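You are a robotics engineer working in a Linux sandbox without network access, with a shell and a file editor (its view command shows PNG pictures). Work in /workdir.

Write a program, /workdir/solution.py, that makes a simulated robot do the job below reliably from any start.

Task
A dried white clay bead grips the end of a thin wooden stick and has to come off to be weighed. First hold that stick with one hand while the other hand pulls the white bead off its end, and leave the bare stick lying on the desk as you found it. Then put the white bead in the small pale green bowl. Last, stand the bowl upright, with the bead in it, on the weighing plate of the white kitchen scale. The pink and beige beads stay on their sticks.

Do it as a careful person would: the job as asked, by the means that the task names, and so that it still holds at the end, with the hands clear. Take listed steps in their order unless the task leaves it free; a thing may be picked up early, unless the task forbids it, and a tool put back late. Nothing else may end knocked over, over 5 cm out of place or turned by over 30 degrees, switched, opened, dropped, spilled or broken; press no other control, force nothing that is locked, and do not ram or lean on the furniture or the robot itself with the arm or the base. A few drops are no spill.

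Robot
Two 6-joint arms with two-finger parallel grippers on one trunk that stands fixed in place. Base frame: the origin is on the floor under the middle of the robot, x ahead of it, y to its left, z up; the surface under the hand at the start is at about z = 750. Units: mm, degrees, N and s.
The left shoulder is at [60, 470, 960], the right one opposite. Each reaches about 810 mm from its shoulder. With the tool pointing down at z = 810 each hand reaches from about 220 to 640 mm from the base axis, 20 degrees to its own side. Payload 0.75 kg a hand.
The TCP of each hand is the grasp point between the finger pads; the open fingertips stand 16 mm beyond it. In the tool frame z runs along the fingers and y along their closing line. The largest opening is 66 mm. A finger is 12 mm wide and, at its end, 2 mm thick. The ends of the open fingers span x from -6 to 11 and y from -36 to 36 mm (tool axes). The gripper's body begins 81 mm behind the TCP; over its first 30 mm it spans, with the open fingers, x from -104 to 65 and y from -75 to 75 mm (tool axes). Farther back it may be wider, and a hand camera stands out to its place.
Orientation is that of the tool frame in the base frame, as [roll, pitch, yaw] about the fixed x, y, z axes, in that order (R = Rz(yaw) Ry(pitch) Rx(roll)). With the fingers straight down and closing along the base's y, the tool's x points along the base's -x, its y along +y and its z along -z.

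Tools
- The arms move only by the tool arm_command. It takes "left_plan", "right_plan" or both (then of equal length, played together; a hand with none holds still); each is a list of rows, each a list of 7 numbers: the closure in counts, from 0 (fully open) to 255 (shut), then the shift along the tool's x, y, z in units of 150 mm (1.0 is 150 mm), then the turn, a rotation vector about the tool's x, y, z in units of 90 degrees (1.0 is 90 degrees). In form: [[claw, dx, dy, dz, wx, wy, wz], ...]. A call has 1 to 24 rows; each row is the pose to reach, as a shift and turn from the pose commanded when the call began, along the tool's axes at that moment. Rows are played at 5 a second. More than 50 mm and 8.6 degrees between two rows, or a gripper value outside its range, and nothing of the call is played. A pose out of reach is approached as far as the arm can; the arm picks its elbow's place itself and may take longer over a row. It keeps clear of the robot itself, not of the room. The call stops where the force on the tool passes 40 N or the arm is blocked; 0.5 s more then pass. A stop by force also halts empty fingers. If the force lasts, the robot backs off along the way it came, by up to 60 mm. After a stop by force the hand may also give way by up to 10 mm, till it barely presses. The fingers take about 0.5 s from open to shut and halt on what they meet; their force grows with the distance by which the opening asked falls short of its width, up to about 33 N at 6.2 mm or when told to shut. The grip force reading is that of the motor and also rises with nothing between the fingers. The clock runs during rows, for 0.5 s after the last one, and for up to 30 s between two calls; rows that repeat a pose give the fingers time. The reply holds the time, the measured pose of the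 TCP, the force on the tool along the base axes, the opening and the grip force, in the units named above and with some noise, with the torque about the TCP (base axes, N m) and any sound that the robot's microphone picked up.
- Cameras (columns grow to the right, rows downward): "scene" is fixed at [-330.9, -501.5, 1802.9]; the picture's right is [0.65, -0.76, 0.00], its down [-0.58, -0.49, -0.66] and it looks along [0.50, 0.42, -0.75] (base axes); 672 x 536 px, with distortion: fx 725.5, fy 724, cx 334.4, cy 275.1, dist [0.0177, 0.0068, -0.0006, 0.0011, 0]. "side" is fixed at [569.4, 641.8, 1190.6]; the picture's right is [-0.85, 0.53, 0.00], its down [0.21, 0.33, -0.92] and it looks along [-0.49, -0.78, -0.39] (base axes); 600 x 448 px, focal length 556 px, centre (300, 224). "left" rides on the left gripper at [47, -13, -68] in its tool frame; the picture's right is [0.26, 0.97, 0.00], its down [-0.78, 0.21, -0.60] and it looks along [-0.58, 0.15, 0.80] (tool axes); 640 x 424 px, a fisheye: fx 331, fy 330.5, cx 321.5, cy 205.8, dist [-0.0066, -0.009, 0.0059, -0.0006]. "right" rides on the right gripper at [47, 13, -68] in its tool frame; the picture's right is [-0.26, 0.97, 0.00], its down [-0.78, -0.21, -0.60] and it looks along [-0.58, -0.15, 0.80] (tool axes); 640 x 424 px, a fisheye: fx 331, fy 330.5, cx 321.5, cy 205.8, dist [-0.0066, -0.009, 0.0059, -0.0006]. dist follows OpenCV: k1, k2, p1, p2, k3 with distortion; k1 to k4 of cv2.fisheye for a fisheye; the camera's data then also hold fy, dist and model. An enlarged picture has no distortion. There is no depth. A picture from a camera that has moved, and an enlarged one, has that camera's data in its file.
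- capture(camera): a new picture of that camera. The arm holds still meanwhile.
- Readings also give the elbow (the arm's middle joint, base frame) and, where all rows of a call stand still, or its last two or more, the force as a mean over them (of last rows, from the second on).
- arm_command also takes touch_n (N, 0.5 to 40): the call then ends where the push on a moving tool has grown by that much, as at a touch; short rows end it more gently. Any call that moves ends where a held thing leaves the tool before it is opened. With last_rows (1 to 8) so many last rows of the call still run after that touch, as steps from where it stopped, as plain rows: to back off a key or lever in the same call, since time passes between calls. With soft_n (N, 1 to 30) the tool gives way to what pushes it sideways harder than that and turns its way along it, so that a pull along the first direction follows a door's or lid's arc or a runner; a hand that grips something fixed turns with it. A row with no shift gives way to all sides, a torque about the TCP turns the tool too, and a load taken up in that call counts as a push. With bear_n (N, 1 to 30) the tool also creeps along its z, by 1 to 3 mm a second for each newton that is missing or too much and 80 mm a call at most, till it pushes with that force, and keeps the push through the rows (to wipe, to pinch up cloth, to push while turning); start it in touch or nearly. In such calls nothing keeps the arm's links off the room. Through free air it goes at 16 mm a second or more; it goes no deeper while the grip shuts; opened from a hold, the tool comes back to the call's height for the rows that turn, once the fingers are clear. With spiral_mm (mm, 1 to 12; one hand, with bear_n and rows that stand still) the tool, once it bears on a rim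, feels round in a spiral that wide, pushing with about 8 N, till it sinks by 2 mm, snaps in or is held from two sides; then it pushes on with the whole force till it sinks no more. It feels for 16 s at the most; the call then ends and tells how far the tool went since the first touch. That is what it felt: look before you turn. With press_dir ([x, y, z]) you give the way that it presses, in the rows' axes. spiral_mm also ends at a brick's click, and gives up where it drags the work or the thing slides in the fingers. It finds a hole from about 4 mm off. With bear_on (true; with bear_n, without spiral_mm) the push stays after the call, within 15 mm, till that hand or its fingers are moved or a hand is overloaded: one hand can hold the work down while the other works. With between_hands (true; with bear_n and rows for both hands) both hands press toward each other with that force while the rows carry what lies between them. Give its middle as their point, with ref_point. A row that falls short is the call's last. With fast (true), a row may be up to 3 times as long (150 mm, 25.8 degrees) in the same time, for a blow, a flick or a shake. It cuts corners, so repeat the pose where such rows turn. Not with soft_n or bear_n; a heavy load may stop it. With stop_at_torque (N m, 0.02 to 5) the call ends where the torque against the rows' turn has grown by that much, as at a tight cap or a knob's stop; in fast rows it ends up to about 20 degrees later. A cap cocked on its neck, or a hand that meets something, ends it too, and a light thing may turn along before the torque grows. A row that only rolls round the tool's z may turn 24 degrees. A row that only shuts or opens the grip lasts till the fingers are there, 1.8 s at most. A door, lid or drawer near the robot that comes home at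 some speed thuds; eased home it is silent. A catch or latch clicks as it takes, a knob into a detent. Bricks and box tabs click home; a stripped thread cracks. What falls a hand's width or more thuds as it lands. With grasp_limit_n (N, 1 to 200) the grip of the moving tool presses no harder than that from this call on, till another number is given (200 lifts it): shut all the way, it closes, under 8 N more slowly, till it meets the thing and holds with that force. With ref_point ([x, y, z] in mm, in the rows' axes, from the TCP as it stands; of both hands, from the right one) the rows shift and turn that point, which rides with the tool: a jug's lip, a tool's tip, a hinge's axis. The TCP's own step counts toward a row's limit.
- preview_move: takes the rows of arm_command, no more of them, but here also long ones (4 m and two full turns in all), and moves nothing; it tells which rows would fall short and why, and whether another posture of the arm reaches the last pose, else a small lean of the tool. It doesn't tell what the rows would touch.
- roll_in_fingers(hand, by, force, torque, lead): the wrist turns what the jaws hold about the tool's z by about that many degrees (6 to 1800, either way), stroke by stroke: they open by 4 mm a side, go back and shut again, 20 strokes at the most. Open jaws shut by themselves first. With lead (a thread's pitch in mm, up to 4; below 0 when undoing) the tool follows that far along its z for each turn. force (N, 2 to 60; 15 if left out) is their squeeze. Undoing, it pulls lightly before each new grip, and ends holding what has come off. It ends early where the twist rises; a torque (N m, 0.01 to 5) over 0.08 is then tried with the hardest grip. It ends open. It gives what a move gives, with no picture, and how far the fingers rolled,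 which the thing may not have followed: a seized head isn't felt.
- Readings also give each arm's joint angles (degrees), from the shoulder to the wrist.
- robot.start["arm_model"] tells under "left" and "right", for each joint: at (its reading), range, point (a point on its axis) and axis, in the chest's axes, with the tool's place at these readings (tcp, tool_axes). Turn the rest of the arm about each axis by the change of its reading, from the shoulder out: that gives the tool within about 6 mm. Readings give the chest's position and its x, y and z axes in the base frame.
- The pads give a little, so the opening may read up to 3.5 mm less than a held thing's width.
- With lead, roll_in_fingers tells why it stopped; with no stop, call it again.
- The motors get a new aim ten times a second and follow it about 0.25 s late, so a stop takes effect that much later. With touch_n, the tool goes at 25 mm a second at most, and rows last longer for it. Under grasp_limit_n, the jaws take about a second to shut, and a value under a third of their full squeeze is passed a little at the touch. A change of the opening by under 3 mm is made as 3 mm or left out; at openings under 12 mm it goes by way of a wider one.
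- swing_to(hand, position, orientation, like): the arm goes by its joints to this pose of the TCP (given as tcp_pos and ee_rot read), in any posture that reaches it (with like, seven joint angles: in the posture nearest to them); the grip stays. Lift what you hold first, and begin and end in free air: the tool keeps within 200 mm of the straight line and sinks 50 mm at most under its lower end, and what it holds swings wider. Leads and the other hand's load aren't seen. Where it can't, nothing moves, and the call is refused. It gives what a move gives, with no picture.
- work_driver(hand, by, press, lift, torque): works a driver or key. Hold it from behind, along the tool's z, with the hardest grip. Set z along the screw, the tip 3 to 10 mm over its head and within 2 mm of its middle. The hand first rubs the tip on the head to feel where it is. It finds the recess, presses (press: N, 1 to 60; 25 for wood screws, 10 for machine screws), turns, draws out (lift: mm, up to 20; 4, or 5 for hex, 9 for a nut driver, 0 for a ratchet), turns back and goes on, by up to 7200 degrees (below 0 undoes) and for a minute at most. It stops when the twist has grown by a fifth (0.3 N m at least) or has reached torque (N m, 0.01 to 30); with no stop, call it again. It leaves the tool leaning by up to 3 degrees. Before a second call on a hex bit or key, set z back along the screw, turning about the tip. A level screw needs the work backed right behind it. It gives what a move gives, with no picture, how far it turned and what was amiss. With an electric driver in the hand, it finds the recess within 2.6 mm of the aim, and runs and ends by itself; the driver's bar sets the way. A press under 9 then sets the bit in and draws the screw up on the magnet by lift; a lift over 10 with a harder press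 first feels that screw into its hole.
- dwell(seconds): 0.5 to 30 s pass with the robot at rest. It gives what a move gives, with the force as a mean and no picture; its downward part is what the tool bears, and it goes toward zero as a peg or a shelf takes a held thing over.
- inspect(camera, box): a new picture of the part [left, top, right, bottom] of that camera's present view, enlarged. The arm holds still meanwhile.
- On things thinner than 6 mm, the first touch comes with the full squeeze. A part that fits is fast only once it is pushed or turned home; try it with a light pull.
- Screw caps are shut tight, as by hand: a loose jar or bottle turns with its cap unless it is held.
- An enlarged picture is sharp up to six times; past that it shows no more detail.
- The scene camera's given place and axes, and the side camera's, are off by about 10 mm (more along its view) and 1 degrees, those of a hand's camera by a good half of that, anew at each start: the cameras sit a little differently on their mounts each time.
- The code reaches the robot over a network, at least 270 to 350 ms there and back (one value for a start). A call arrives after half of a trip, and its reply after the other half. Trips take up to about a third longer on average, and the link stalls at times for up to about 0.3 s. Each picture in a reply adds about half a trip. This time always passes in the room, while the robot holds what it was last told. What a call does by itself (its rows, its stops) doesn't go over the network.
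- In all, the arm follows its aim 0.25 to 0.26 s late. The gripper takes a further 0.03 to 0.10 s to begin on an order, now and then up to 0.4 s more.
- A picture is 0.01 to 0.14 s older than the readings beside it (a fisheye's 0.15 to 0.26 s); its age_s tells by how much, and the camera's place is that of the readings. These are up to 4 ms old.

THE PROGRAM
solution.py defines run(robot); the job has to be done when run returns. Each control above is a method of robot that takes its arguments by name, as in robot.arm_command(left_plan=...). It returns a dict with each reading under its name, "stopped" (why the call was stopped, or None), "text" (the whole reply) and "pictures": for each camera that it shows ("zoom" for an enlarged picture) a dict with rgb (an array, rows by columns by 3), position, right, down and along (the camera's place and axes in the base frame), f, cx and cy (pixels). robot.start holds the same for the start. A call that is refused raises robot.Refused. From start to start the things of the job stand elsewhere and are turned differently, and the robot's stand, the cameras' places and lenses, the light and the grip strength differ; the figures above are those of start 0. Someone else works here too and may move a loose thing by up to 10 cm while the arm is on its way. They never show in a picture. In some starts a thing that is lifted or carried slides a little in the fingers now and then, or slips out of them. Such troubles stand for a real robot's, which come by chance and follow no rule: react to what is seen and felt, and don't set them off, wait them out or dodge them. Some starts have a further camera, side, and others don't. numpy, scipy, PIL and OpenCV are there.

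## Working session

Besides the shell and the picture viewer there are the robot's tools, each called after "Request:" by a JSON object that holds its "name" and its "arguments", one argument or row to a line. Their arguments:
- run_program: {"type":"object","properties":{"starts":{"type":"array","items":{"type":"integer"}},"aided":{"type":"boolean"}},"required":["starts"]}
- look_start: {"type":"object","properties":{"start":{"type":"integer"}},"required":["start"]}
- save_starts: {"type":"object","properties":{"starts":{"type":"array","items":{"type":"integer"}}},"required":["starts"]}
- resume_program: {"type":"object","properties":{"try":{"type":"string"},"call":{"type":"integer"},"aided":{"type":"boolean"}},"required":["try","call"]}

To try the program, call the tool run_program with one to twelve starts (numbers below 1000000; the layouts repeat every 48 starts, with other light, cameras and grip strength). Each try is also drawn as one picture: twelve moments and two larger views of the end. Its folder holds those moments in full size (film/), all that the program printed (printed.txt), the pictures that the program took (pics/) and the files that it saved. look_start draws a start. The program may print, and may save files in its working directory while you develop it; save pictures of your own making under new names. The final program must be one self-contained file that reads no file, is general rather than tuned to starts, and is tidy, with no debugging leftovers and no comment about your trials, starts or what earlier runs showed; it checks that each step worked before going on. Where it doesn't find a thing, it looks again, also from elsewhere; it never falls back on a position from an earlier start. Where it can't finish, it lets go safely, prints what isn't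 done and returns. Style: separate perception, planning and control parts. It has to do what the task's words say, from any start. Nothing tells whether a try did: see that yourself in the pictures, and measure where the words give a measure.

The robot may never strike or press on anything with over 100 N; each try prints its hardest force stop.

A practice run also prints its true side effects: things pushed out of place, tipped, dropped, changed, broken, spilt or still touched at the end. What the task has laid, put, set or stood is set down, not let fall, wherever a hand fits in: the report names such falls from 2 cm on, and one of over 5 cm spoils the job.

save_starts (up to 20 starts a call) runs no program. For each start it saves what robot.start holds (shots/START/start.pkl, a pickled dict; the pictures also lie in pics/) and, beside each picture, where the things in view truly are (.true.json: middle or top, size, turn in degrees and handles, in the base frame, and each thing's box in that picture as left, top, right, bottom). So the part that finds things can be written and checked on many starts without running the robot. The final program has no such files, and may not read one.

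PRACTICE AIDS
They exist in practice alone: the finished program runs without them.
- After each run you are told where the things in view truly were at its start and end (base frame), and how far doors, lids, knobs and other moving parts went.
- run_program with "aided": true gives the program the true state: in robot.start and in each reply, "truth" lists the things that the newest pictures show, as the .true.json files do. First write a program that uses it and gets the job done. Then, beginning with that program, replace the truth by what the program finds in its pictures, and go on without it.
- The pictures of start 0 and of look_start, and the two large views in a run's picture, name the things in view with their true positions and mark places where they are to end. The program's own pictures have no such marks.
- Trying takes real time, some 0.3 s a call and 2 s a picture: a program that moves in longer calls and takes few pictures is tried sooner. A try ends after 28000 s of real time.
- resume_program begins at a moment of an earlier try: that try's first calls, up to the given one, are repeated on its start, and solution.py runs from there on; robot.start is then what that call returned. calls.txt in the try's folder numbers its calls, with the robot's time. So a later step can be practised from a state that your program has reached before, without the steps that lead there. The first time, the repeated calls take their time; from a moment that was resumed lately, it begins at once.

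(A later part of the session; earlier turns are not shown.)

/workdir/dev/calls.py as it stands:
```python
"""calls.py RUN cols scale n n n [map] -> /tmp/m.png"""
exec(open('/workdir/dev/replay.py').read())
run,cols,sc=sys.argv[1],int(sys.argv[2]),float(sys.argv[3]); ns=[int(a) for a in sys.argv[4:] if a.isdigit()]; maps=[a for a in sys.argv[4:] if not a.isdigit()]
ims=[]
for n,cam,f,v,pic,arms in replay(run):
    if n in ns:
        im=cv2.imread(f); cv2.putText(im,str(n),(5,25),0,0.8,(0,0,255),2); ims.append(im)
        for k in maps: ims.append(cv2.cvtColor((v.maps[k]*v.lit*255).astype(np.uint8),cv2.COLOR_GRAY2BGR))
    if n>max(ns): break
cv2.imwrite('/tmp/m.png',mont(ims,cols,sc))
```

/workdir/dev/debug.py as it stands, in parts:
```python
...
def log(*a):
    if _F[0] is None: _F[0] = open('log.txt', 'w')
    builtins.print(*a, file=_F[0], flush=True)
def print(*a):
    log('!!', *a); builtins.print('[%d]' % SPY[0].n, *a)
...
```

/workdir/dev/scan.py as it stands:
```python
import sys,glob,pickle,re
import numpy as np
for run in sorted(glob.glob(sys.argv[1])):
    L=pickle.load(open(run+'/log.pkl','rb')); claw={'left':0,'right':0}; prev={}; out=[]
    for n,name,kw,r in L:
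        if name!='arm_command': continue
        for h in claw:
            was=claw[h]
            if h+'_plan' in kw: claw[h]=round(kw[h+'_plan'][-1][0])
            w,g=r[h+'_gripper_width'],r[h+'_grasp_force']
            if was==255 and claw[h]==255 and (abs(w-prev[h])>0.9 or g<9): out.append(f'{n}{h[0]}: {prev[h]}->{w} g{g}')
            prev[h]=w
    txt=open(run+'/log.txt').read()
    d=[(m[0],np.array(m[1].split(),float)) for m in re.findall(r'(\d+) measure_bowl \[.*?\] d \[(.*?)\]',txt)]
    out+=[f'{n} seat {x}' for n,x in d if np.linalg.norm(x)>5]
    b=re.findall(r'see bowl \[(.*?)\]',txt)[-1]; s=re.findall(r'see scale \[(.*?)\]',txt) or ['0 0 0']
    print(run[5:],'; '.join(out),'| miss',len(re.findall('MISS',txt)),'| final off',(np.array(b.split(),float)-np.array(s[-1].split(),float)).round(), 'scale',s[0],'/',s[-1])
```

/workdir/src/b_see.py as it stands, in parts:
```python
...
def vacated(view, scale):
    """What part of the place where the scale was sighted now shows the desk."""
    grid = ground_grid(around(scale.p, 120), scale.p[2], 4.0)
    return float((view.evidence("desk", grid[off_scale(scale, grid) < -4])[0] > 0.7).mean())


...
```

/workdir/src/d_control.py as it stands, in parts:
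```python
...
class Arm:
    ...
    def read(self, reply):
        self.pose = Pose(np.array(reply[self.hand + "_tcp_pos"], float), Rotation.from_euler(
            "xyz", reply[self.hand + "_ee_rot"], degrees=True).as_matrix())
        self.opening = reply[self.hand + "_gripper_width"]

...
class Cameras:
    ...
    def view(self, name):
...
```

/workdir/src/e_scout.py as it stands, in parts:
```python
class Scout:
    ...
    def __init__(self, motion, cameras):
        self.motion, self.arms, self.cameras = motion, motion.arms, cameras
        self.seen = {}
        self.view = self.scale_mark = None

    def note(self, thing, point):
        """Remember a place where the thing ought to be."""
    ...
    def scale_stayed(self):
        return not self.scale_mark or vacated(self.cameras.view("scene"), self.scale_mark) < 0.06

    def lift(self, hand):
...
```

```bash
cd /workdir; grep -h vacated runs/01[0-9]*/log.txt runs/020*/log.txt | awk '{printf "%s ",$2}'; echo; grep -E "scale|vacated" runs/020_start32/log.txt | head -14 | cut -c1-120; python3 dev/scan.py 'runs/020*' | cut -c1-200; N=$(grep -B1 -m1 "vacated" runs/020_start32/log.txt | head -1 | awk '{print $1+1}'); M=$(grep -E "see scale|MISS scale" runs/020_start32/log.txt | sed -n 2p | awk '{print $1}'); python3 dev/calls.py runs/020_start32 3 0.75 $M $N desk white
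```

```text
0.000 0.000 0.000 0.000 0.000 0.000 0.000 0.000 0.000 0.000 0.000 0.000 0.000 0.000 0.000 0.000 0.000 0.000 0.000 0.000 0.000 0.000 0.000 0.000 0.000 0.000 0.001 0.000 0.000 0.000 0.315 0.305 0.340 0.347 0.335 0.372 0.293 0.355 0.001 0.000 0.000 0.000 0.000 0.000 0.000 0.000 0.001 
   65 MISS scale [495.  215.5 765.6] h 99.4 fit 0.04 out 0.12 [0. 0.] [502. 228. 768.]
   68 see scale [320.1 253.8 762.3] h 3.1 fit 0.52 out 0.97 [0. 0.] 
   69 see scale [347.6 233.6 764.5] h 0.2 fit 0.50 out 0.63 [0. 0.] 
   71 see scale [327.2 256.2 765.1] h 4.0 fit 0.71 out 0.61 [0. 0.] 
  vacated 0.315
!! While trying to stand the bowl on the scale: the scale was moved.
  120 see scale [322.4 251.3 764. ] h 3.1 fit 0.58 out 0.86 [0. 0.] 
  121 see scale [347.8 234.7 765.9] h 0.1 fit 0.56 out 0.65 [0. 0.] 
  123 see scale [327.  255.7 765.3] h 3.9 fit 0.71 out 0.60 [0. 0.] 
  vacated 0.305
!! While trying to stand the bowl on the scale: the scale was moved.
  168 see scale [322.5 251.3 764. ] h 3.1 fit 0.57 out 0.87 [0. 0.] 
  169 see scale [347.8 234.7 765.9] h 0.1 fit 0.55 out 0.65 [0. 0.] 
  171 see scale [326.8 255.7 765.2] h 3.9 fit 0.72 out 0.61 [0. 0.] 
020_start12  | miss 0 | final off [ 4. -4. 35.] scale 331.7 301.4 767.2 / 332.4 301.8 766.9
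020_start16  | miss 0 | final off [ 4.  0. 34.] scale 324.7 205.7 765.2 / 323.7 207.  765.1
020_start32 89l: 7.6->5.4 g11.9; 286l: 5.1->3.8 g13.0; 465r: 10.7->6.9 g16.5; 469r: 6.8->7.9 g20.6; 92 seat [5.1 2.5 1.4]; 101 seat [-1.9  5.3  1.8]; 149 seat [-3.4  9.2  2.6]; 197 seat [-4.2  9.4  4.
020_start39  | miss 0 | final off [ 6. -1. 34.] scale 332.7 304.6 767.2 / 331.8 306.7 766.2
020_start40 115 seat [1.8 4.7 3.4] | miss 0 | final off [ 3. -8. 32.] scale 333.3 292.9 770.8 / 334.2 292.  769.5
020_start41  | miss 0 | final off [10. -6. 36.] scale 336.9 192.5 770.2 / 339.2 196.8 768.2
020_start42  | miss 0 | final off [ 3. -0. 35.] scale 330.  203.4 766.6 / 330.3 203.8 765.6
020_start43 52 seat [ 1.3 -5.  -2.2]; 76 seat [-14.7  27.4  36.7] | miss 0 | final off [-2. -8. 34.] scale 320.6 242.5 767.8 / 320.6 240.9 768.9
020_start44 72r: 5.0->3.9 g12.4 | miss 0 | final off [-3.  2. 32.] scale 317.2 249.5 765.  / 314.6 248.5 765.5
020_start45  | miss 0 | final off [ 8. -9. 36.] scale 333.9 202.6 761.5 / 338.6 202.5 765.3
020_start46  | miss 1 | final off [ 6.  2. 35.] scale 328.8 206.7 763.5 / 330.8 209.6 764.4
020_start47  | miss 0 | final off [-4. -4. 34.] scale 322.9 196.3 766.4 / 321.5 195.3 766.8
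```

View /tmp/m.png

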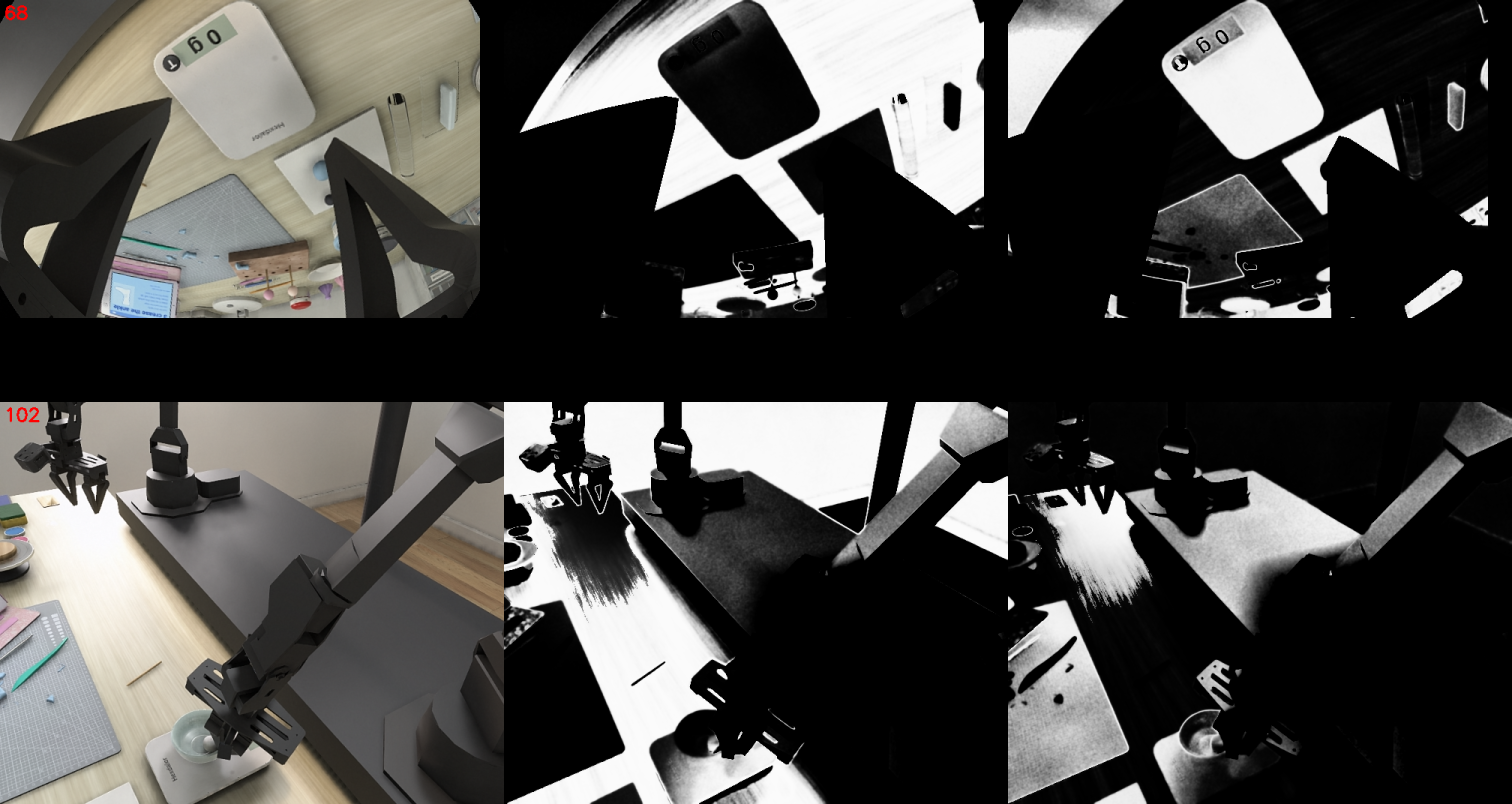

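```bash
cd /workdir; python3 - <<'E'
def sub(f,a,b,n=1):
    s=open(f).read(); assert s.count(a)>=1,(f,a); open(f,'w').write(s.replace(a,b) if n==0 else s.replace(a,b,n))
E_='src/e_scout.py'
sub(E_,'''        self.view = self.scale_mark = None
''','''        self.view = self.scale_mark = None
        self.scale_doubted = False
''')
sub(E_,'''        return not self.scale_mark or vacated(self.cameras.view("scene"), self.scale_mark) < 0.06
''','''        """Judged by the scene camera. A hand's shadow can mislead it, so it objects only once."""
        if self.scale_doubted or not self.scale_mark:
            return True
        self.scale_doubted = vacated(self.cameras.view("scene"), self.scale_mark) > 0.06
        return not self.scale_doubted
''')
sub('src/f_job.py','"the scale was moved"','"the scale does not seem to be where it was"')
E
cat > dev/margins.py <<'E'
import sys,glob,re,collections
S=collections.defaultdict(list); M=[]
for pat in sys.argv[1:]:
  for run in sorted(glob.glob(pat)):
    ctx=''; k=0
    for l in open(run+'/log.txt'):
        if l.startswith('>>'): ctx=l.split()[1]
        m=re.match(r'\s*(\d+) (see|MISS) (.*?) \[.*fit (\S+) out (\S+)',l)
        if m and not (ctx=='fetch_bead'):
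            t=run.split('/')[-1].replace('_start','s')+':'+m[1]
            if m[2]=='see': S[(m[3],ctx)].append((float(m[4]),float(m[5]),t))
            else: M.append(f'{t} {m[3]} {ctx} {m[4]} {m[5]}')
for k,v in sorted(S.items()):
    print(k,len(v),'fit',[(a,t) for a,b,t in sorted(v)[:3]],'out',[(b,t) for a,b,t in sorted(v,key=lambda x:x[1])[:3]])
print(*M,sep='\n')
E
python3 dev/margins.py 'runs/01[01267]*' 'runs/020*' | sed "s/'//g" | grep -v -E "^012s3[01]|^016s32|^017s3[28]"
```

```text
(bare stick, lay_stick) 50 fit [(0.68, 017s38:41), (0.71, 011s25:45), (0.72, 011s24:46)] out [(0.68, 017s38:41), (0.71, 011s25:45), (0.72, 011s24:46)]
(bare stick, return_stick) 7 fit [(0.69, 012s28:49), (0.69, 017s37:39), (0.7, 012s28:43)] out [(0.69, 012s28:49), (0.69, 017s37:39), (0.7, 012s28:43)]
(bowl, pick_bowl) 342 fit [(0.38, 010s8:99), (0.39, 016s33:101), (0.42, 020s32:461)] out [(0.28, 020s32:461), (0.36, 016s33:101), (0.38, 010s8:99)]
(bowl, pull_bead) 50 fit [(0.62, 016s32:4), (0.62, 017s32:4), (0.63, 020s32:4)] out [(0.64, 010s39:4), (0.66, 020s39:4), (0.7, 016s32:4)]
(bowl, put_bead) 128 fit [(0.48, 020s40:47), (0.48, 012s28:72), (0.48, 010s8:46)] out [(0.34, 020s43:47), (0.34, 020s43:49), (0.36, 020s42:48)]
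(bowl, set_bowl_down) 94 fit [(0.43, 012s31:198), (0.48, 012s31:200), (0.58, 011s17:168)] out [(0.32, 012s31:200), (0.37, 012s31:198), (0.46, 020s40:127)]
(bowl, weigh_bowl) 76 fit [(0.44, 017s38:122), (0.54, 017s38:120), (0.55, 020s32:307)] out [(0.3, 017s38:120), (0.32, 017s38:122), (0.62, 020s32:452)]
(scale, carry_bowl) 6 fit [(0.33, 010s8:114), (0.33, 010s39:90), (0.34, 010s1:93)] out [(0.56, 010s9:111), (0.58, 010s8:114), (0.59, 010s12:118)]
(scale, set_bowl_down) 134 fit [(0.44, 020s32:511), (0.46, 017s34:120), (0.49, 011s17:210)] out [(0.51, 016s33:90), (0.53, 016s30:86), (0.53, 017s34:86)]
(scale, weigh_bowl) 58 fit [(0.31, 010s2:112), (0.5, 020s32:69), (0.51, 020s32:312)] out [(0.53, 012s27:86), (0.57, 011s14:63), (0.57, 012s31:116)]
(stick with the white bead, pull_bead) 158 fit [(0.48, 012s26:30), (0.56, 010s8:11), (0.64, 012s26:34)] out [(0.79, 012s26:36), (0.83, 012s26:34), (0.83, 017s34:13)]
(white bead, put_bead) 30 fit [(0.61, 010s39:62), (0.64, 011s14:56), (0.65, 012s29:68)] out [(0.79, 011s18:56), (0.82, 011s14:56), (0.88, 011s22:57)]
(white bead, set_bowl_down) 59 fit [(0.68, 011s18:121), (0.68, 012s29:93), (0.69, 011s20:124)] out [(0.68, 012s31:192), (0.82, 011s18:83), (0.83, 011s17:210)]
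(white bead, take_bead) 177 fit [(0.74, 017s34:27), (0.75, 017s34:25), (0.8, 010s39:27)] out [(0.79, 010s2:27), (0.79, 012s28:23), (0.83, 010s7:27)]
(white bead, weigh_bowl) 40 fit [(0.59, 012s31:61), (0.6, 010s39:64), (0.63, 012s29:70)] out [(0.81, 011s18:58), (0.86, 012s30:80), (0.88, 011s17:182)]
010s2:83 white bead set_bowl_down 0.72 1.00
010s2:89 white bead weigh_bowl 0.73 1.00
010s2:95 white bead weigh_bowl 0.74 1.00
010s2:101 white bead weigh_bowl 0.74 1.00
010s2:134 scale carry_bowl 0.20 0.45
010s7:84 scale set_bowl_down 0.18 0.78
010s7:111 scale carry_bowl 0.13 0.45
011s17:121 white bead set_bowl_down 0.39 0.24
011s17:155 stick with the white bead set_bowl_down 0.18 0.00
011s21:46 bowl put_bead 0.00 0.00
012s26:27 stick with the white bead pull_bead 0.38 0.92
017s36:36 white bead take_bead 0.14 0.15
020s32:65 scale weigh_bowl 0.04 0.12
020s32:481 scale set_bowl_down 0.32 0.50
020s46:8 stick with the white bead pull_bead 0.13 0.00
```

```bash
cd /workdir && cat mk.sh && ./mk.sh && wc -l solution.py && awk 'length > 100 {print FILENAME": "FNR}' solution.py && python -m pyflakes solution.py; cat src/a_head.py src/b_see.py
```

```text
#!/bin/bash
# mk.sh [debug]
cd /workdir
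if [ "$1" = debug ]; then cat src/*.py dev/debug.py $2 > solution.py; else cat src/*.py > solution.py; fi
python3 -c "import solution" && wc -l solution.py; date
1409 solution.py
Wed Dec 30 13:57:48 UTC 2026
1409 solution.py
"""Pull the white bead off its stick, put it in the bowl, stand the bowl on the scale.

The file has four parts: perception (pictures to places), planning (places to poses),
control (poses to arm commands) and the job itself. Units: mm, degrees, N; base frame.
"""
from collections import namedtuple

import cv2
import numpy as np
from scipy.optimize import least_squares
from scipy.spatial.transform import Rotation

# The things of the job.
DESK_Z = 750.0
BEAD_RADIUS, BEAD_HALF_LENGTH = 10.5, 11.5
STICK_RADIUS, STICK_LENGTH = 2.0, 79.0
BOWL_RADIUS, BOWL_HEIGHT, BOWL_FLOOR = 41.5, 33.0, 7.0
BOWL_WALL, BOWL_FLARE = 3.0, 18.0
SCALE_LENGTH, SCALE_WIDTH, SCALE_HEIGHT, SCALE_CORNER = 160.0, 120.0, 18.0, 16.0
PLATE_OFFSET = 18.0

# The robot.
FULL_OPENING = 66.0
TIP_X, TIP_Z = 3.3, 16.0
PLATFORM_FRONT, PLATFORM_TOP = 178.0, 835.0
WORK_AREA = ((170.0, 600.0), (-480.0, 480.0))
DESK_MIDDLE = ((320.0, 600.0), (-480.0, 480.0))

UP = np.array([0.0, 0.0, 1.0])
Pose = namedtuple("Pose", "p R")
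Sighting = namedtuple("Sighting", "p heading score normal", defaults=[UP])


class Setback(Exception):
    """A step did not work out; it may be tried again."""


def expect(condition, complaint):
    if not condition:
        raise Setback(complaint)


def unit(v):
    return v / np.linalg.norm(v, axis=-1, keepdims=True)


def level(angle):
    """The horizontal unit vector(s) at this azimuth."""
    a = np.radians(angle)
    return np.stack([np.cos(a), np.sin(a), np.zeros_like(a)], -1)


def azimuth(v):
    return float(np.degrees(np.arctan2(v[1], v[0])))


def wrap(angle):
    return (angle + 180.0) % 360.0 - 180.0


def turn(vector):
    return Rotation.from_rotvec(vector, degrees=True).as_matrix()


def turn_vector(R):
    return Rotation.from_matrix(R).as_rotvec(degrees=True)


def turn_between(a, b):
    return Rotation.align_vectors([b], [a])[0].as_matrix()


def angle_between(a, b):
    return float(np.degrees(np.arccos(np.clip(unit(a) @ unit(b), -1, 1))))


def span(a, b):
    """Horizontal distance."""
    return float(np.hypot(a[0] - b[0], a[1] - b[1]))


def at_height(p, z):
    return np.array([p[0], p[1], z], float)


# ======================================================================================
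# Perception
# ======================================================================================

# Colours as (blueness, greenness): log ratios of the channels, less those of the desk.
COLOURS = {"desk": (0.0, 0.0), "white": (0.125, 0.03), "glaze": (0.18, 0.12),
           "mat": (0.23, 0.08)}
DISPLAY_COLOUR = (0.11, 0.105)


class Camera:
    """The geometry of one picture."""

    def __init__(self, picture):
        self.position = np.array(picture["position"], float)
        axes = np.array([picture["right"], picture["down"], picture["along"]], float).T
        self.axes = Rotation.from_matrix(axes).as_matrix()
        self.focal = np.array([picture["f"], picture.get("fy", picture["f"])], float)
        self.centre = np.array([picture["cx"], picture["cy"]], float)
        self.fisheye = picture.get("model") == "fisheye"
        self.dist = np.zeros(5)
        given = np.array(picture.get("dist", []), float)[:5]
        self.dist[:len(given)] = given

    def project(self, points):
        x, y, z = np.moveaxis((points - self.position) @ self.axes, -1, 0)
        k = self.dist
        if self.fisheye:
            r = np.hypot(x, y) + 1e-9
            angle = np.minimum(np.arctan2(r, z), 1.5)
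            gain = angle * np.polyval([k[3], k[2], k[1], k[0], 1.0], angle ** 2) / r
            x, y = x * gain, y * gain
        else:
            x, y = np.clip([x, y] / np.maximum(z, 1e-3), -1.2, 1.2)
            r2 = x * x + y * y
            gain = np.polyval([k[4], k[1], k[0], 1.0], r2)
            x, y = (x * gain + 2 * k[2] * x * y + k[3] * (r2 + 2 * x * x),
                    y * gain + 2 * k[3] * x * y + k[2] * (r2 + 2 * y * y))
        return np.stack([x, y], -1) * self.focal + self.centre

    def along_ray(self, point, z):
        """The point at this height that the picture shows in the same place."""
        return self.position + (point - self.position) * (
            (z - self.position[2]) / (point[2] - self.position[2]))


def sample(image, pixels):
    """The image's values at these pixels; zero outside it."""
    grid = pixels.astype(np.float32).reshape(len(pixels), -1, 2)
    return cv2.remap(image, grid, None, cv2.INTER_LINEAR).reshape(pixels.shape[:-1])


def log_colours(picture):
    """Each pixel's lightness, blueness and greenness."""
    log = np.log(cv2.GaussianBlur(picture["rgb"].astype(np.float32), (0, 0), 0.8) + 4)
    red, green, blue = np.moveaxis(log, -1, 0)
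    return log.mean(2), blue - (red + green) / 2, green - red


def ground_colours(camera, channels, area):
    """The brighter ones among the colours that this part of the desk's plane shows."""
    pixels = camera.project(ground_grid(area, DESK_Z, 5.0))
    seen = sample(np.ones_like(channels[0]), pixels) > 0.99
    values = np.stack([sample(c, pixels)[seen] if seen.sum() > 200 else c[::4, ::4].ravel()
                       for c in channels], 1)
    return values[values[:, 0] > np.percentile(values[:, 0], 90) - 0.55]


def desk_tint(values):
    """The common one of these colours that is not another common one's white or mat."""
    edges = np.arange(-0.805, 0.81, 0.01)
    counts = cv2.GaussianBlur(np.histogram2d(*values[:, 1:].T, edges)[0], (0, 0), 2)
    merit = counts.copy()
    for name in ("white", "glaze", "mat"):
        merit -= 6 * np.roll(counts, np.round(np.array(COLOURS[name]) * 100).astype(int), (0, 1))
    return edges[list(np.unravel_index(merit.argmax(), merit.shape))] + 0.005


def smooth(image):
    small = cv2.resize(image.astype(np.float32), None, fx=0.125, fy=0.125,
                       interpolation=cv2.INTER_AREA)
    return cv2.resize(cv2.GaussianBlur(small, (0, 0), 4), image.shape[::-1])


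class View(Camera):
    """A picture, with each pixel's likeness (0 to 1) to the materials of the job.

    `clear` marks the pixels that nothing known hides, `lit` the bright ones among them.
    """

    def __init__(self, picture, tint, shift=np.zeros(3)):
        super().__init__(picture)
        self.position = self.position + shift
        channels = log_colours(picture)
        values, desk = ground_colours(self, channels, WORK_AREA), np.r_[0, tint]
        for _ in range(3):
            gap = np.linalg.norm(values[:, 1:] - desk[1:], axis=1)
            desk = np.median(values[gap <= max(0.05, gap.min())], 0)
        light, blue, green = (c - float(d) for c, d in zip(channels, desk))
        bare = (light > -0.7) & (np.hypot(blue, green) < 0.06)
        weight = smooth(bare) + 0.05
        light, blue, green = (c - smooth(c * bare) / weight for c in (light, blue, green))

        def closeness(colour):
            return np.exp(-((blue - colour[0]) ** 2 + (1.5 * (green - colour[1])) ** 2) / 0.004)

        votes = {name: closeness(colour) for name, colour in COLOURS.items()}
        glare = np.clip((picture["rgb"].min(2).astype(np.float32) - 234) / 8, 0, 1)
        votes["white"] += 4 * glare
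        total = sum(votes.values()) + 0.01
        self.maps = {name: vote / total for name, vote in votes.items()}
        self.maps["display"] = closeness(DISPLAY_COLOUR)
        self.maps["wood"] = np.clip((-blue - 0.06) / 0.16, 0, 1)
        self.paleness = light - 3.5 * green
        self.lit = np.clip((light + 0.9) / 0.2, 0, 1)
        self.clear = np.ones_like(self.lit)

    def hide(self, points):
        """Leave out the part of the picture that a thing with these corners covers."""
        hull = cv2.convexHull(self.project(points).round().astype(np.int32))
        for mask in (self.lit, self.clear):
            cv2.fillConvexPoly(mask, hull, 0.0)

    def evidence(self, name, points):
        """At each point: whether the material (or "not" it) shows, and whether one can tell."""
        pixels = self.project(points)
        shows = sample(self.maps[name.split()[-1]] * self.lit, pixels)
        if name.startswith("not "):
            seen = sample(self.clear, pixels)
            return seen - shows, seen
        return shows, sample(self.lit, pixels)


def ground_grid(area, z, step):
    x, y = np.meshgrid(*(np.arange(low, high, step) for low, high in area), indexing="ij")
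    return np.stack([x, y, np.full_like(x, z)], -1)


def around(point, radius):
    return tuple((c - radius, c + radius) for c in point[:2])


def box_distance(u, v, length, width, corner):
    """Signed distance from a rectangle with rounded corners."""
    a, b = np.abs(u) - length / 2 + corner, np.abs(v) - width / 2 + corner
    return np.hypot(np.maximum(a, 0), np.maximum(b, 0)) + np.minimum(np.maximum(a, b), 0) - corner


def scale_distance(u, v):
    return box_distance(u + PLATE_OFFSET, v, SCALE_LENGTH, SCALE_WIDTH, SCALE_CORNER)


def ring(inner, outer):
    return lambda u, v: (np.hypot(u, v) >= inner) & (np.hypot(u, v) <= outer)


def strip(start, end, inner, outer):
    return lambda u, v: (u >= start) & (u <= end) & (np.abs(v) >= inner) & (np.abs(v) <= outer)


# What a thing looks like from above: which material shows in which region (u along the
# thing's heading, v across) and how much that counts; then the height at which it is
# seen, the grid step, the pattern's radius and the headings to try.
Pattern = namedtuple("Pattern", "parts height step size headings")
BEAD = Pattern([("white", ring(0, 8), 1), ("not white", ring(16, 22), 1),
                ("not white", ring(17, 28), 1), ("not mat", ring(16, 22), 0.5)],
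               BEAD_RADIUS, 1.5, 29, [0])
BEAD_ON_DESK = Pattern([("white", ring(0, 8), 1), ("not white", ring(16, 22), 1),
                        ("desk", ring(16, 40), 0.7)], BEAD_RADIUS, 1.5, 41, [0])
BEAD_ON_STICK = Pattern([("white", ring(0, 8), 1), ("not white", ring(16, 22), 1),
                         ("wood", strip(20, 65, 0, 1.6), 0.8), ("desk", strip(0, 65, 16, 22), 0.7),
                         ("not wood", strip(20, 65, 7, 12), 1)],
                        BEAD_RADIUS - 1, 1.5, 69, range(0, 360, 4))
BARE_STICK = Pattern([("wood", strip(-36, 36, 0, 1.6), 1), ("desk", strip(-36, 36, 7, 13), 1),
                      ("not wood", lambda u, v: strip(45, 55, 0, 2)(np.abs(u), v), 1)],
                     STICK_RADIUS, 1.5, 56, range(0, 180, 3))
BOWL = Pattern([("glaze", ring(0, 36), 1), ("not glaze", ring(48, 60), 1),
                ("not mat", ring(48, 60), 0.7)], BOWL_HEIGHT, 3.0, 61, [0])
SCALE = Pattern([("white", lambda u, v: (scale_distance(u, v) < -6) & (u > -60), 1),
                 ("white", lambda u, v: (np.abs(scale_distance(u, v) + 9) < 5) & (u > -60), 1),
                 ("not white", lambda u, v: np.abs(scale_distance(u, v) - 13) < 7, 1),
                 ("desk", lambda u, v: np.abs(scale_distance(u, v) - 13) < 7, 0.6),
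                 ("display", lambda u, v: strip(-90, -70, 0, 30)(u, v - 4), 0.7)],
                SCALE_HEIGHT, 4.0, 135, range(0, 360, 6))


def search(view, pattern, area, z):
    """The place and heading in the area, at this height, that fit the pattern best."""
    half = int(pattern.size / pattern.step) + 1
    margin = half * pattern.step
    grid = ground_grid([(low - margin, high + margin) for low, high in area], z, pattern.step)
    layers = [view.evidence(name, grid) for name, _, _ in pattern.parts]
    x, y = (np.indices((2 * half + 1,) * 2) - half) * pattern.step
    best = Sighting(grid[0, 0], 0.0, -1.0)
    for heading in pattern.headings:
        c, s, _ = level(heading)
        score = 1.0
        for layer, (_, region, weight) in zip(layers, pattern.parts):
            mask = region(c * x + s * y, c * y - s * x).astype(np.float32)
            shows, seen = (cv2.matchTemplate(m, mask / mask.sum(), cv2.TM_CCORR) for m in layer)
            score = score * (1 - weight + weight * shows / np.maximum(0.4, 0.85 * seen + 0.15))
        i, j = np.unravel_index(score.argmax(), score.shape)
        if score[i, j] > best.score:
            best = Sighting(grid[i + half, j + half], float(heading), float(score[i, j]))
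    return best


def trace_edges(inside, valid, pixels, normals, reach):
    """Along each outward normal: how far off the map falls most steeply, and if clearly."""
    width = 3
    steps = np.arange(-reach - width, reach + width + 1.0)
    lines = pixels[:, None] + steps[:, None] * normals[:, None]
    kernel = np.float32([[1] * width + [0] + [-1] * width]) / width
    fall = cv2.filter2D(sample(inside, lines), -1, kernel)
    fall *= cv2.erode(sample(valid, lines), np.ones((1, 2 * width + 1))) > 0.5
    fall, steps = fall[:, width:-width], steps[width:-width]
    peak = (fall * (1 - 0.3 * np.abs(steps) / reach)).argmax(1)
    weight = np.maximum(fall, 0) ** 2 * (np.abs(steps - steps[peak][:, None]) <= 2) + 1e-9
    return weight @ steps / weight.sum(1), fall[np.arange(len(peak)), peak] > 0.4


def fit_outline(camera, inside, valid, outline, guess, spread, reaches):
    """Adjust a model till its outline lies on the edges of a map.

    outline(parameters) gives points of the outline, points a little further along it and
    points a little outside it. Returns the parameters and the part of the outline that
    was confirmed.
    """
    guess = np.array(guess, float)
    parameters, confirmed = guess, 0.0
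    for reach in reaches:
        pixels, ahead, outside = (camera.project(p) for p in outline(parameters))
        normals = unit(ahead - pixels)[:, ::-1] * [1, -1]
        normals *= np.sign(((outside - pixels) * normals).sum(1))[:, None]
        offsets, clear = trace_edges(inside, valid, pixels, normals, reach)
        if clear.sum() < 6:
            return parameters, 0.0
        edges = pixels + offsets[:, None] * normals

        def misses(x):
            return ((camera.project(outline(x)[0]) - edges) * normals).sum(1)[clear]

        def residuals(x):
            miss = misses(x)
            return np.r_[miss / np.hypot(1, miss / tolerance) ** 0.8, (x - guess) / spread]

        tolerance = max(1.0, reach / 5)
        parameters = least_squares(residuals, parameters).x
        confirmed = float((np.abs(misses(parameters)) < 2).sum() / len(clear))
    return parameters, confirmed


def circle(centre, normal, radius, count=72):
    a = unit(np.cross(normal, [0.6, 0.8, 0.0] if abs(normal[2]) > 0.5 else UP))
    c, s, _ = level(np.linspace(0, 360, count, endpoint=False)).T
    out = np.outer(c, a) + np.outer(s, np.cross(normal, a))
    points = centre + radius * out
    return points, points + 0.01 * radius * np.cross(normal, out), points + 0.05 * radius * out


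def pixels_across(view, point, size):
    return max(4, int(size * view.focal[0] / np.linalg.norm(point - view.position)))


def measure_bead(view, guess, axis=None):
    """The bead's centre from its outline; its apparent size gives the distance."""
    if axis is None:
        shape = np.eye(3) * (2 * BEAD_RADIUS + BEAD_HALF_LENGTH) / 3
    else:
        shape = np.eye(3) * BEAD_RADIUS + np.outer(axis, axis) * (BEAD_HALF_LENGTH - BEAD_RADIUS)

    def outline(centre):
        eye = np.linalg.solve(shape, view.position - centre)
        far = eye @ eye
        return [centre + p @ shape for p in circle(eye / far, unit(eye), np.sqrt(1 - 1 / far))]

    reach = pixels_across(view, guess, 5)
    centre, confirmed = fit_outline(view, view.maps["white"], view.lit, outline, guess, 15.0,
                                    [reach, reach, 4, 3])
    return Sighting(centre, 0.0, confirmed)


def stick_axis(heading, with_bead):
    """The direction of a stick on the desk, from its blunt end to its point."""
    return unit(level(heading) - UP * with_bead * (BEAD_RADIUS - STICK_RADIUS) / STICK_LENGTH)


def measure_stick(view, sighting, with_bead):
    """Centre the sighted line on the wood."""
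    reach = np.arange(18, 66, 2.0) if with_bead else np.arange(-32, 33, 2.0)
    across = np.arange(-6, 6.1, 0.25)
    side = level(sighting.heading + 90)
    line = sighting.p + np.outer(reach, stick_axis(sighting.heading, with_bead))
    wood, seen = view.evidence("wood", line[:, None] + across[:, None] * side)
    offsets = wood ** 2 @ across / ((wood ** 2).sum(1) + 1e-6)
    near = np.abs(across - offsets[:, None]) < 3
    good = (wood.max(1) > 0.5) & ((near * (1 - seen)).max(1) < 0.5)
    if good.sum() < 6:
        return sighting._replace(score=0.0)
    slope, shift = np.polyfit(reach[good], offsets[good], 1)
    return Sighting(sighting.p + shift * side, sighting.heading + np.degrees(np.arctan(slope)),
                    sighting.score)


def measure_bowl(view, guess):
    """The centre and the normal of the bowl's rim."""
    def outline(x):
        return circle(x[:3], unit(np.array([x[3], x[4], 1.0])), BOWL_RADIUS, 90)

    reach = pixels_across(view, guess, 10)
    glaze = (view.maps["glaze"] + 0.6 * view.maps["mat"] + 0.4 * view.maps["white"]) * view.lit
    x, confirmed = fit_outline(view, glaze, view.clear, outline, np.r_[guess, 0, 0],
                               np.array([15, 15, 10, 0.04, 0.04]), [reach, reach // 2 + 2, 5, 3])
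    return Sighting(x[:3], 0.0, confirmed, unit(np.array([x[3], x[4], 1.0])))


def measure_scale(view, sighting):
    """The middle of the weighing plate, from the scale's outline."""
    out = level(np.linspace(0, 360, 120, endpoint=False))
    radii = np.arange(40, 110, 0.1)
    gaps = box_distance(out[:, :1] * radii, out[:, 1:2] * radii,
                        SCALE_LENGTH, SCALE_WIDTH, SCALE_CORNER)
    rim = out * radii[np.abs(gaps).argmin(1)][:, None] - [PLATE_OFFSET, 0, 0]

    def outline(x):
        R = turn([x[4], x[5], 0]) @ turn(x[3] * UP)
        along = np.roll(rim, -1, 0) - np.roll(rim, 1, 0)
        return [x[:3] + p @ R.T for p in (rim, rim + 0.1 * along, rim + out)]

    reach = pixels_across(view, sighting.p, 12)
    x, confirmed = fit_outline(view, view.maps["white"], view.lit, outline,
                               np.r_[sighting.p, sighting.heading, 0, 0],
                               np.array([15, 15, 8, 6, 2.5, 2.5]), [reach, reach // 2 + 2, 5, 3])
    return Sighting(x[:3], x[3], confirmed)


def refine_bead(view, rough):
    """The bead cannot be under the desk: a patch that seems to lie far under it is a glint."""
    bead = measure_bead(view, rough.p)
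    centre = view.along_ray(bead.p, max(bead.p[2], DESK_Z + BEAD_RADIUS))
    size = np.linalg.norm(centre - view.position) / np.linalg.norm(bead.p - view.position)
    return bead._replace(p=centre, score=bead.score * (size > 0.82))


def refine_threaded_stick(view, rough):
    bead = measure_bead(view, rough.p, stick_axis(rough.heading, True))
    return measure_stick(view, bead._replace(heading=rough.heading), True)


# A thing is seen where its pattern scores `fit` and its measured outline scores `outline`;
# it is not looked for farther ahead than `back`.
Thing = namedtuple("Thing", "name pattern fit outline refine back", defaults=[np.inf])
THREADED_STICK = Thing("stick with the white bead", BEAD_ON_STICK, 0.4, 0.4,
                       refine_threaded_stick)
STICK = Thing("bare stick", BARE_STICK, 0.45, 0.45,
              lambda view, rough: measure_stick(view, rough, False))
WHITE_BEAD = Thing("white bead", BEAD, 0.5, 0.5, refine_bead)
GREEN_BOWL = Thing("bowl", BOWL, 0.3, 0.25, lambda view, rough: measure_bowl(view, rough.p))
WHITE_SCALE = Thing("scale", SCALE, 0.35, 0.35, measure_scale)


def sight(view, thing, point, radius):
    """The thing's measured place near this point and at about its height, or None."""
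    rough = search(view, thing.pattern, around(point, radius), point[2])
    if rough.score < thing.fit or rough.p[0] > thing.back:
        return None
    fine = thing.refine(view, rough)
    leeway = 15 + 0.13 * np.linalg.norm(rough.p - view.position)
    return fine if fine.score >= thing.outline and abs(fine.p[2] - rough.p[2]) < leeway else None


def loose_bead(stick):
    """The bead on the free part of the desk, which ends a little behind the stick's place."""
    return WHITE_BEAD._replace(pattern=BEAD_ON_DESK, outline=0.62, back=stick[0] + 130)


def bead_in_bowl(view, bowl):
    """Whether a pale disc of the bead's size stands out in the bowl, most of the way round."""
    middle = bowl.p - (BOWL_HEIGHT - BOWL_FLOOR - BEAD_RADIUS) * bowl.normal
    centres = ground_grid(around(middle, 24), middle[2], 1.5).reshape(-1, 1, 3)
    centres = centres[np.linalg.norm(centres[:, 0] - middle, axis=1) < 24]
    outward = circle(np.zeros(3), unit(view.position - middle), 1.0, 24)[0]
    (inner, outer), seen = ([sample(image, view.project(centres + radius * outward))
                             for radius in (BEAD_RADIUS - 2, BEAD_RADIUS + 1.5)]
                            for image in (view.paleness, view.clear))
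    return np.percentile((inner - outer) * np.minimum(*seen), 30, axis=1).max() > 0.22


def known_scale(scale):
    """Once its heading is known, the scale is recognised even where its display is not seen."""
    return WHITE_SCALE._replace(
        pattern=SCALE._replace(parts=SCALE.parts[:-1], headings=[scale.heading]))


def off_scale(scale, points):
    """How far these points are outside the scale's outline, seen from above."""
    u, v, _ = np.moveaxis((points - scale.p) @ turn(scale.heading * UP), -1, 0)
    return scale_distance(u, v)


def vacated(view, scale):
    """What part of the place where the scale was sighted now shows the desk."""
    grid = ground_grid(around(scale.p, 120), scale.p[2], 4.0)
    return float((view.evidence("desk", grid[off_scale(scale, grid) < -4])[0] > 0.7).mean())


def bare_desk(view, point, radius):
    """What part of the disc round this point of the desk is seen to be bare."""
    disc = ground_grid(around(point, radius), DESK_Z, 3.0).reshape(-1, 3)
    shows, _ = view.evidence("desk", disc[np.hypot(*(disc - point)[:, :2].T) < radius])
    return float((shows > 0.5).mean())


def finger_hulls(opening):
    """For each finger, points in the tool frame that enclose its front part."""
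    tip = np.array([[x, y, TIP_Z + 1] for x in (-3, 10) for y in (-1, 4)])
    root = np.array([[x, y, -45] for x in (-25, 23) for y in (-1, 32)])
    points = np.vstack(np.linspace(tip, root, 8)) + [0, opening / 2, 0]
    return [points * [1, side, 1] for side in (-1, 1)]


def ball_hull(centre, radius):
    return np.vstack([circle(centre, normal, radius, 16)[0] for normal in np.eye(3)])


def bowl_hull(rim):
    return np.vstack([circle(rim - depth * UP, UP, radius, 24)[0]
                      for depth, radius in ((0, BOWL_RADIUS + 5), (BOWL_HEIGHT, BOWL_RADIUS - 8))])


def finger_outline(opening):
    """Points along both fingertips' silhouettes, in the tool frame, as for fit_outline."""
    corners = np.array([[12.4, 10.8, -4.0], [8.3, 2.3, TIP_Z], [8.3, 0.0, TIP_Z],
                        [-1.4, 0.0, TIP_Z], [-8.4, 1.8, -4.0]])
    middle = np.array([3.0, 3.0, 0.0])
    points, ahead = [], []
    for a, b in ((0, 1), (2, 3), (3, 4)):
        for t in np.linspace(0.1, 0.9, 10):
            points.append(corners[a] + t * (corners[b] - corners[a]))
            ahead.append(points[-1] + 0.05 * (corners[b] - corners[a]))
    points = np.array(points)
    return [np.vstack([(p + [0, opening / 2, 0]) * [1, side, 1] for side in (-1, 1)])
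            for p in (points, np.array(ahead), points + 0.8 * unit(points - middle))]


def locate_camera(picture, tool, opening):
    """How far a hand's camera sits from its stated place (tool axes), judged by the fingers."""
    camera = Camera(picture)
    grey = cv2.GaussianBlur(picture["rgb"].astype(np.float32).mean(2), (0, 0), 0.8)
    dark = np.clip(1.6 - 2.0 * grey / np.percentile(grey, 85), 0, 1).astype(np.float32)
    model = finger_outline(opening)

    def outline(shift):
        return [tool.p + (p - shift) @ tool.R.T for p in model]

    shifts = (np.indices((25,) * 3).reshape(3, -1, 1).transpose(1, 2, 0) - 12) * 1.5
    points, _, outside = outline(shifts)
    contrast = (sample(dark, camera.project(points - 2 * (outside - points)))
                - sample(dark, camera.project(points + 2 * (outside - points)))).mean(1)
    return fit_outline(camera, dark, np.ones_like(dark), outline, shifts[contrast.argmax(), 0],
                       5.0, [8, 4, 3])[0]
python3.13: No module named pyflakes
```

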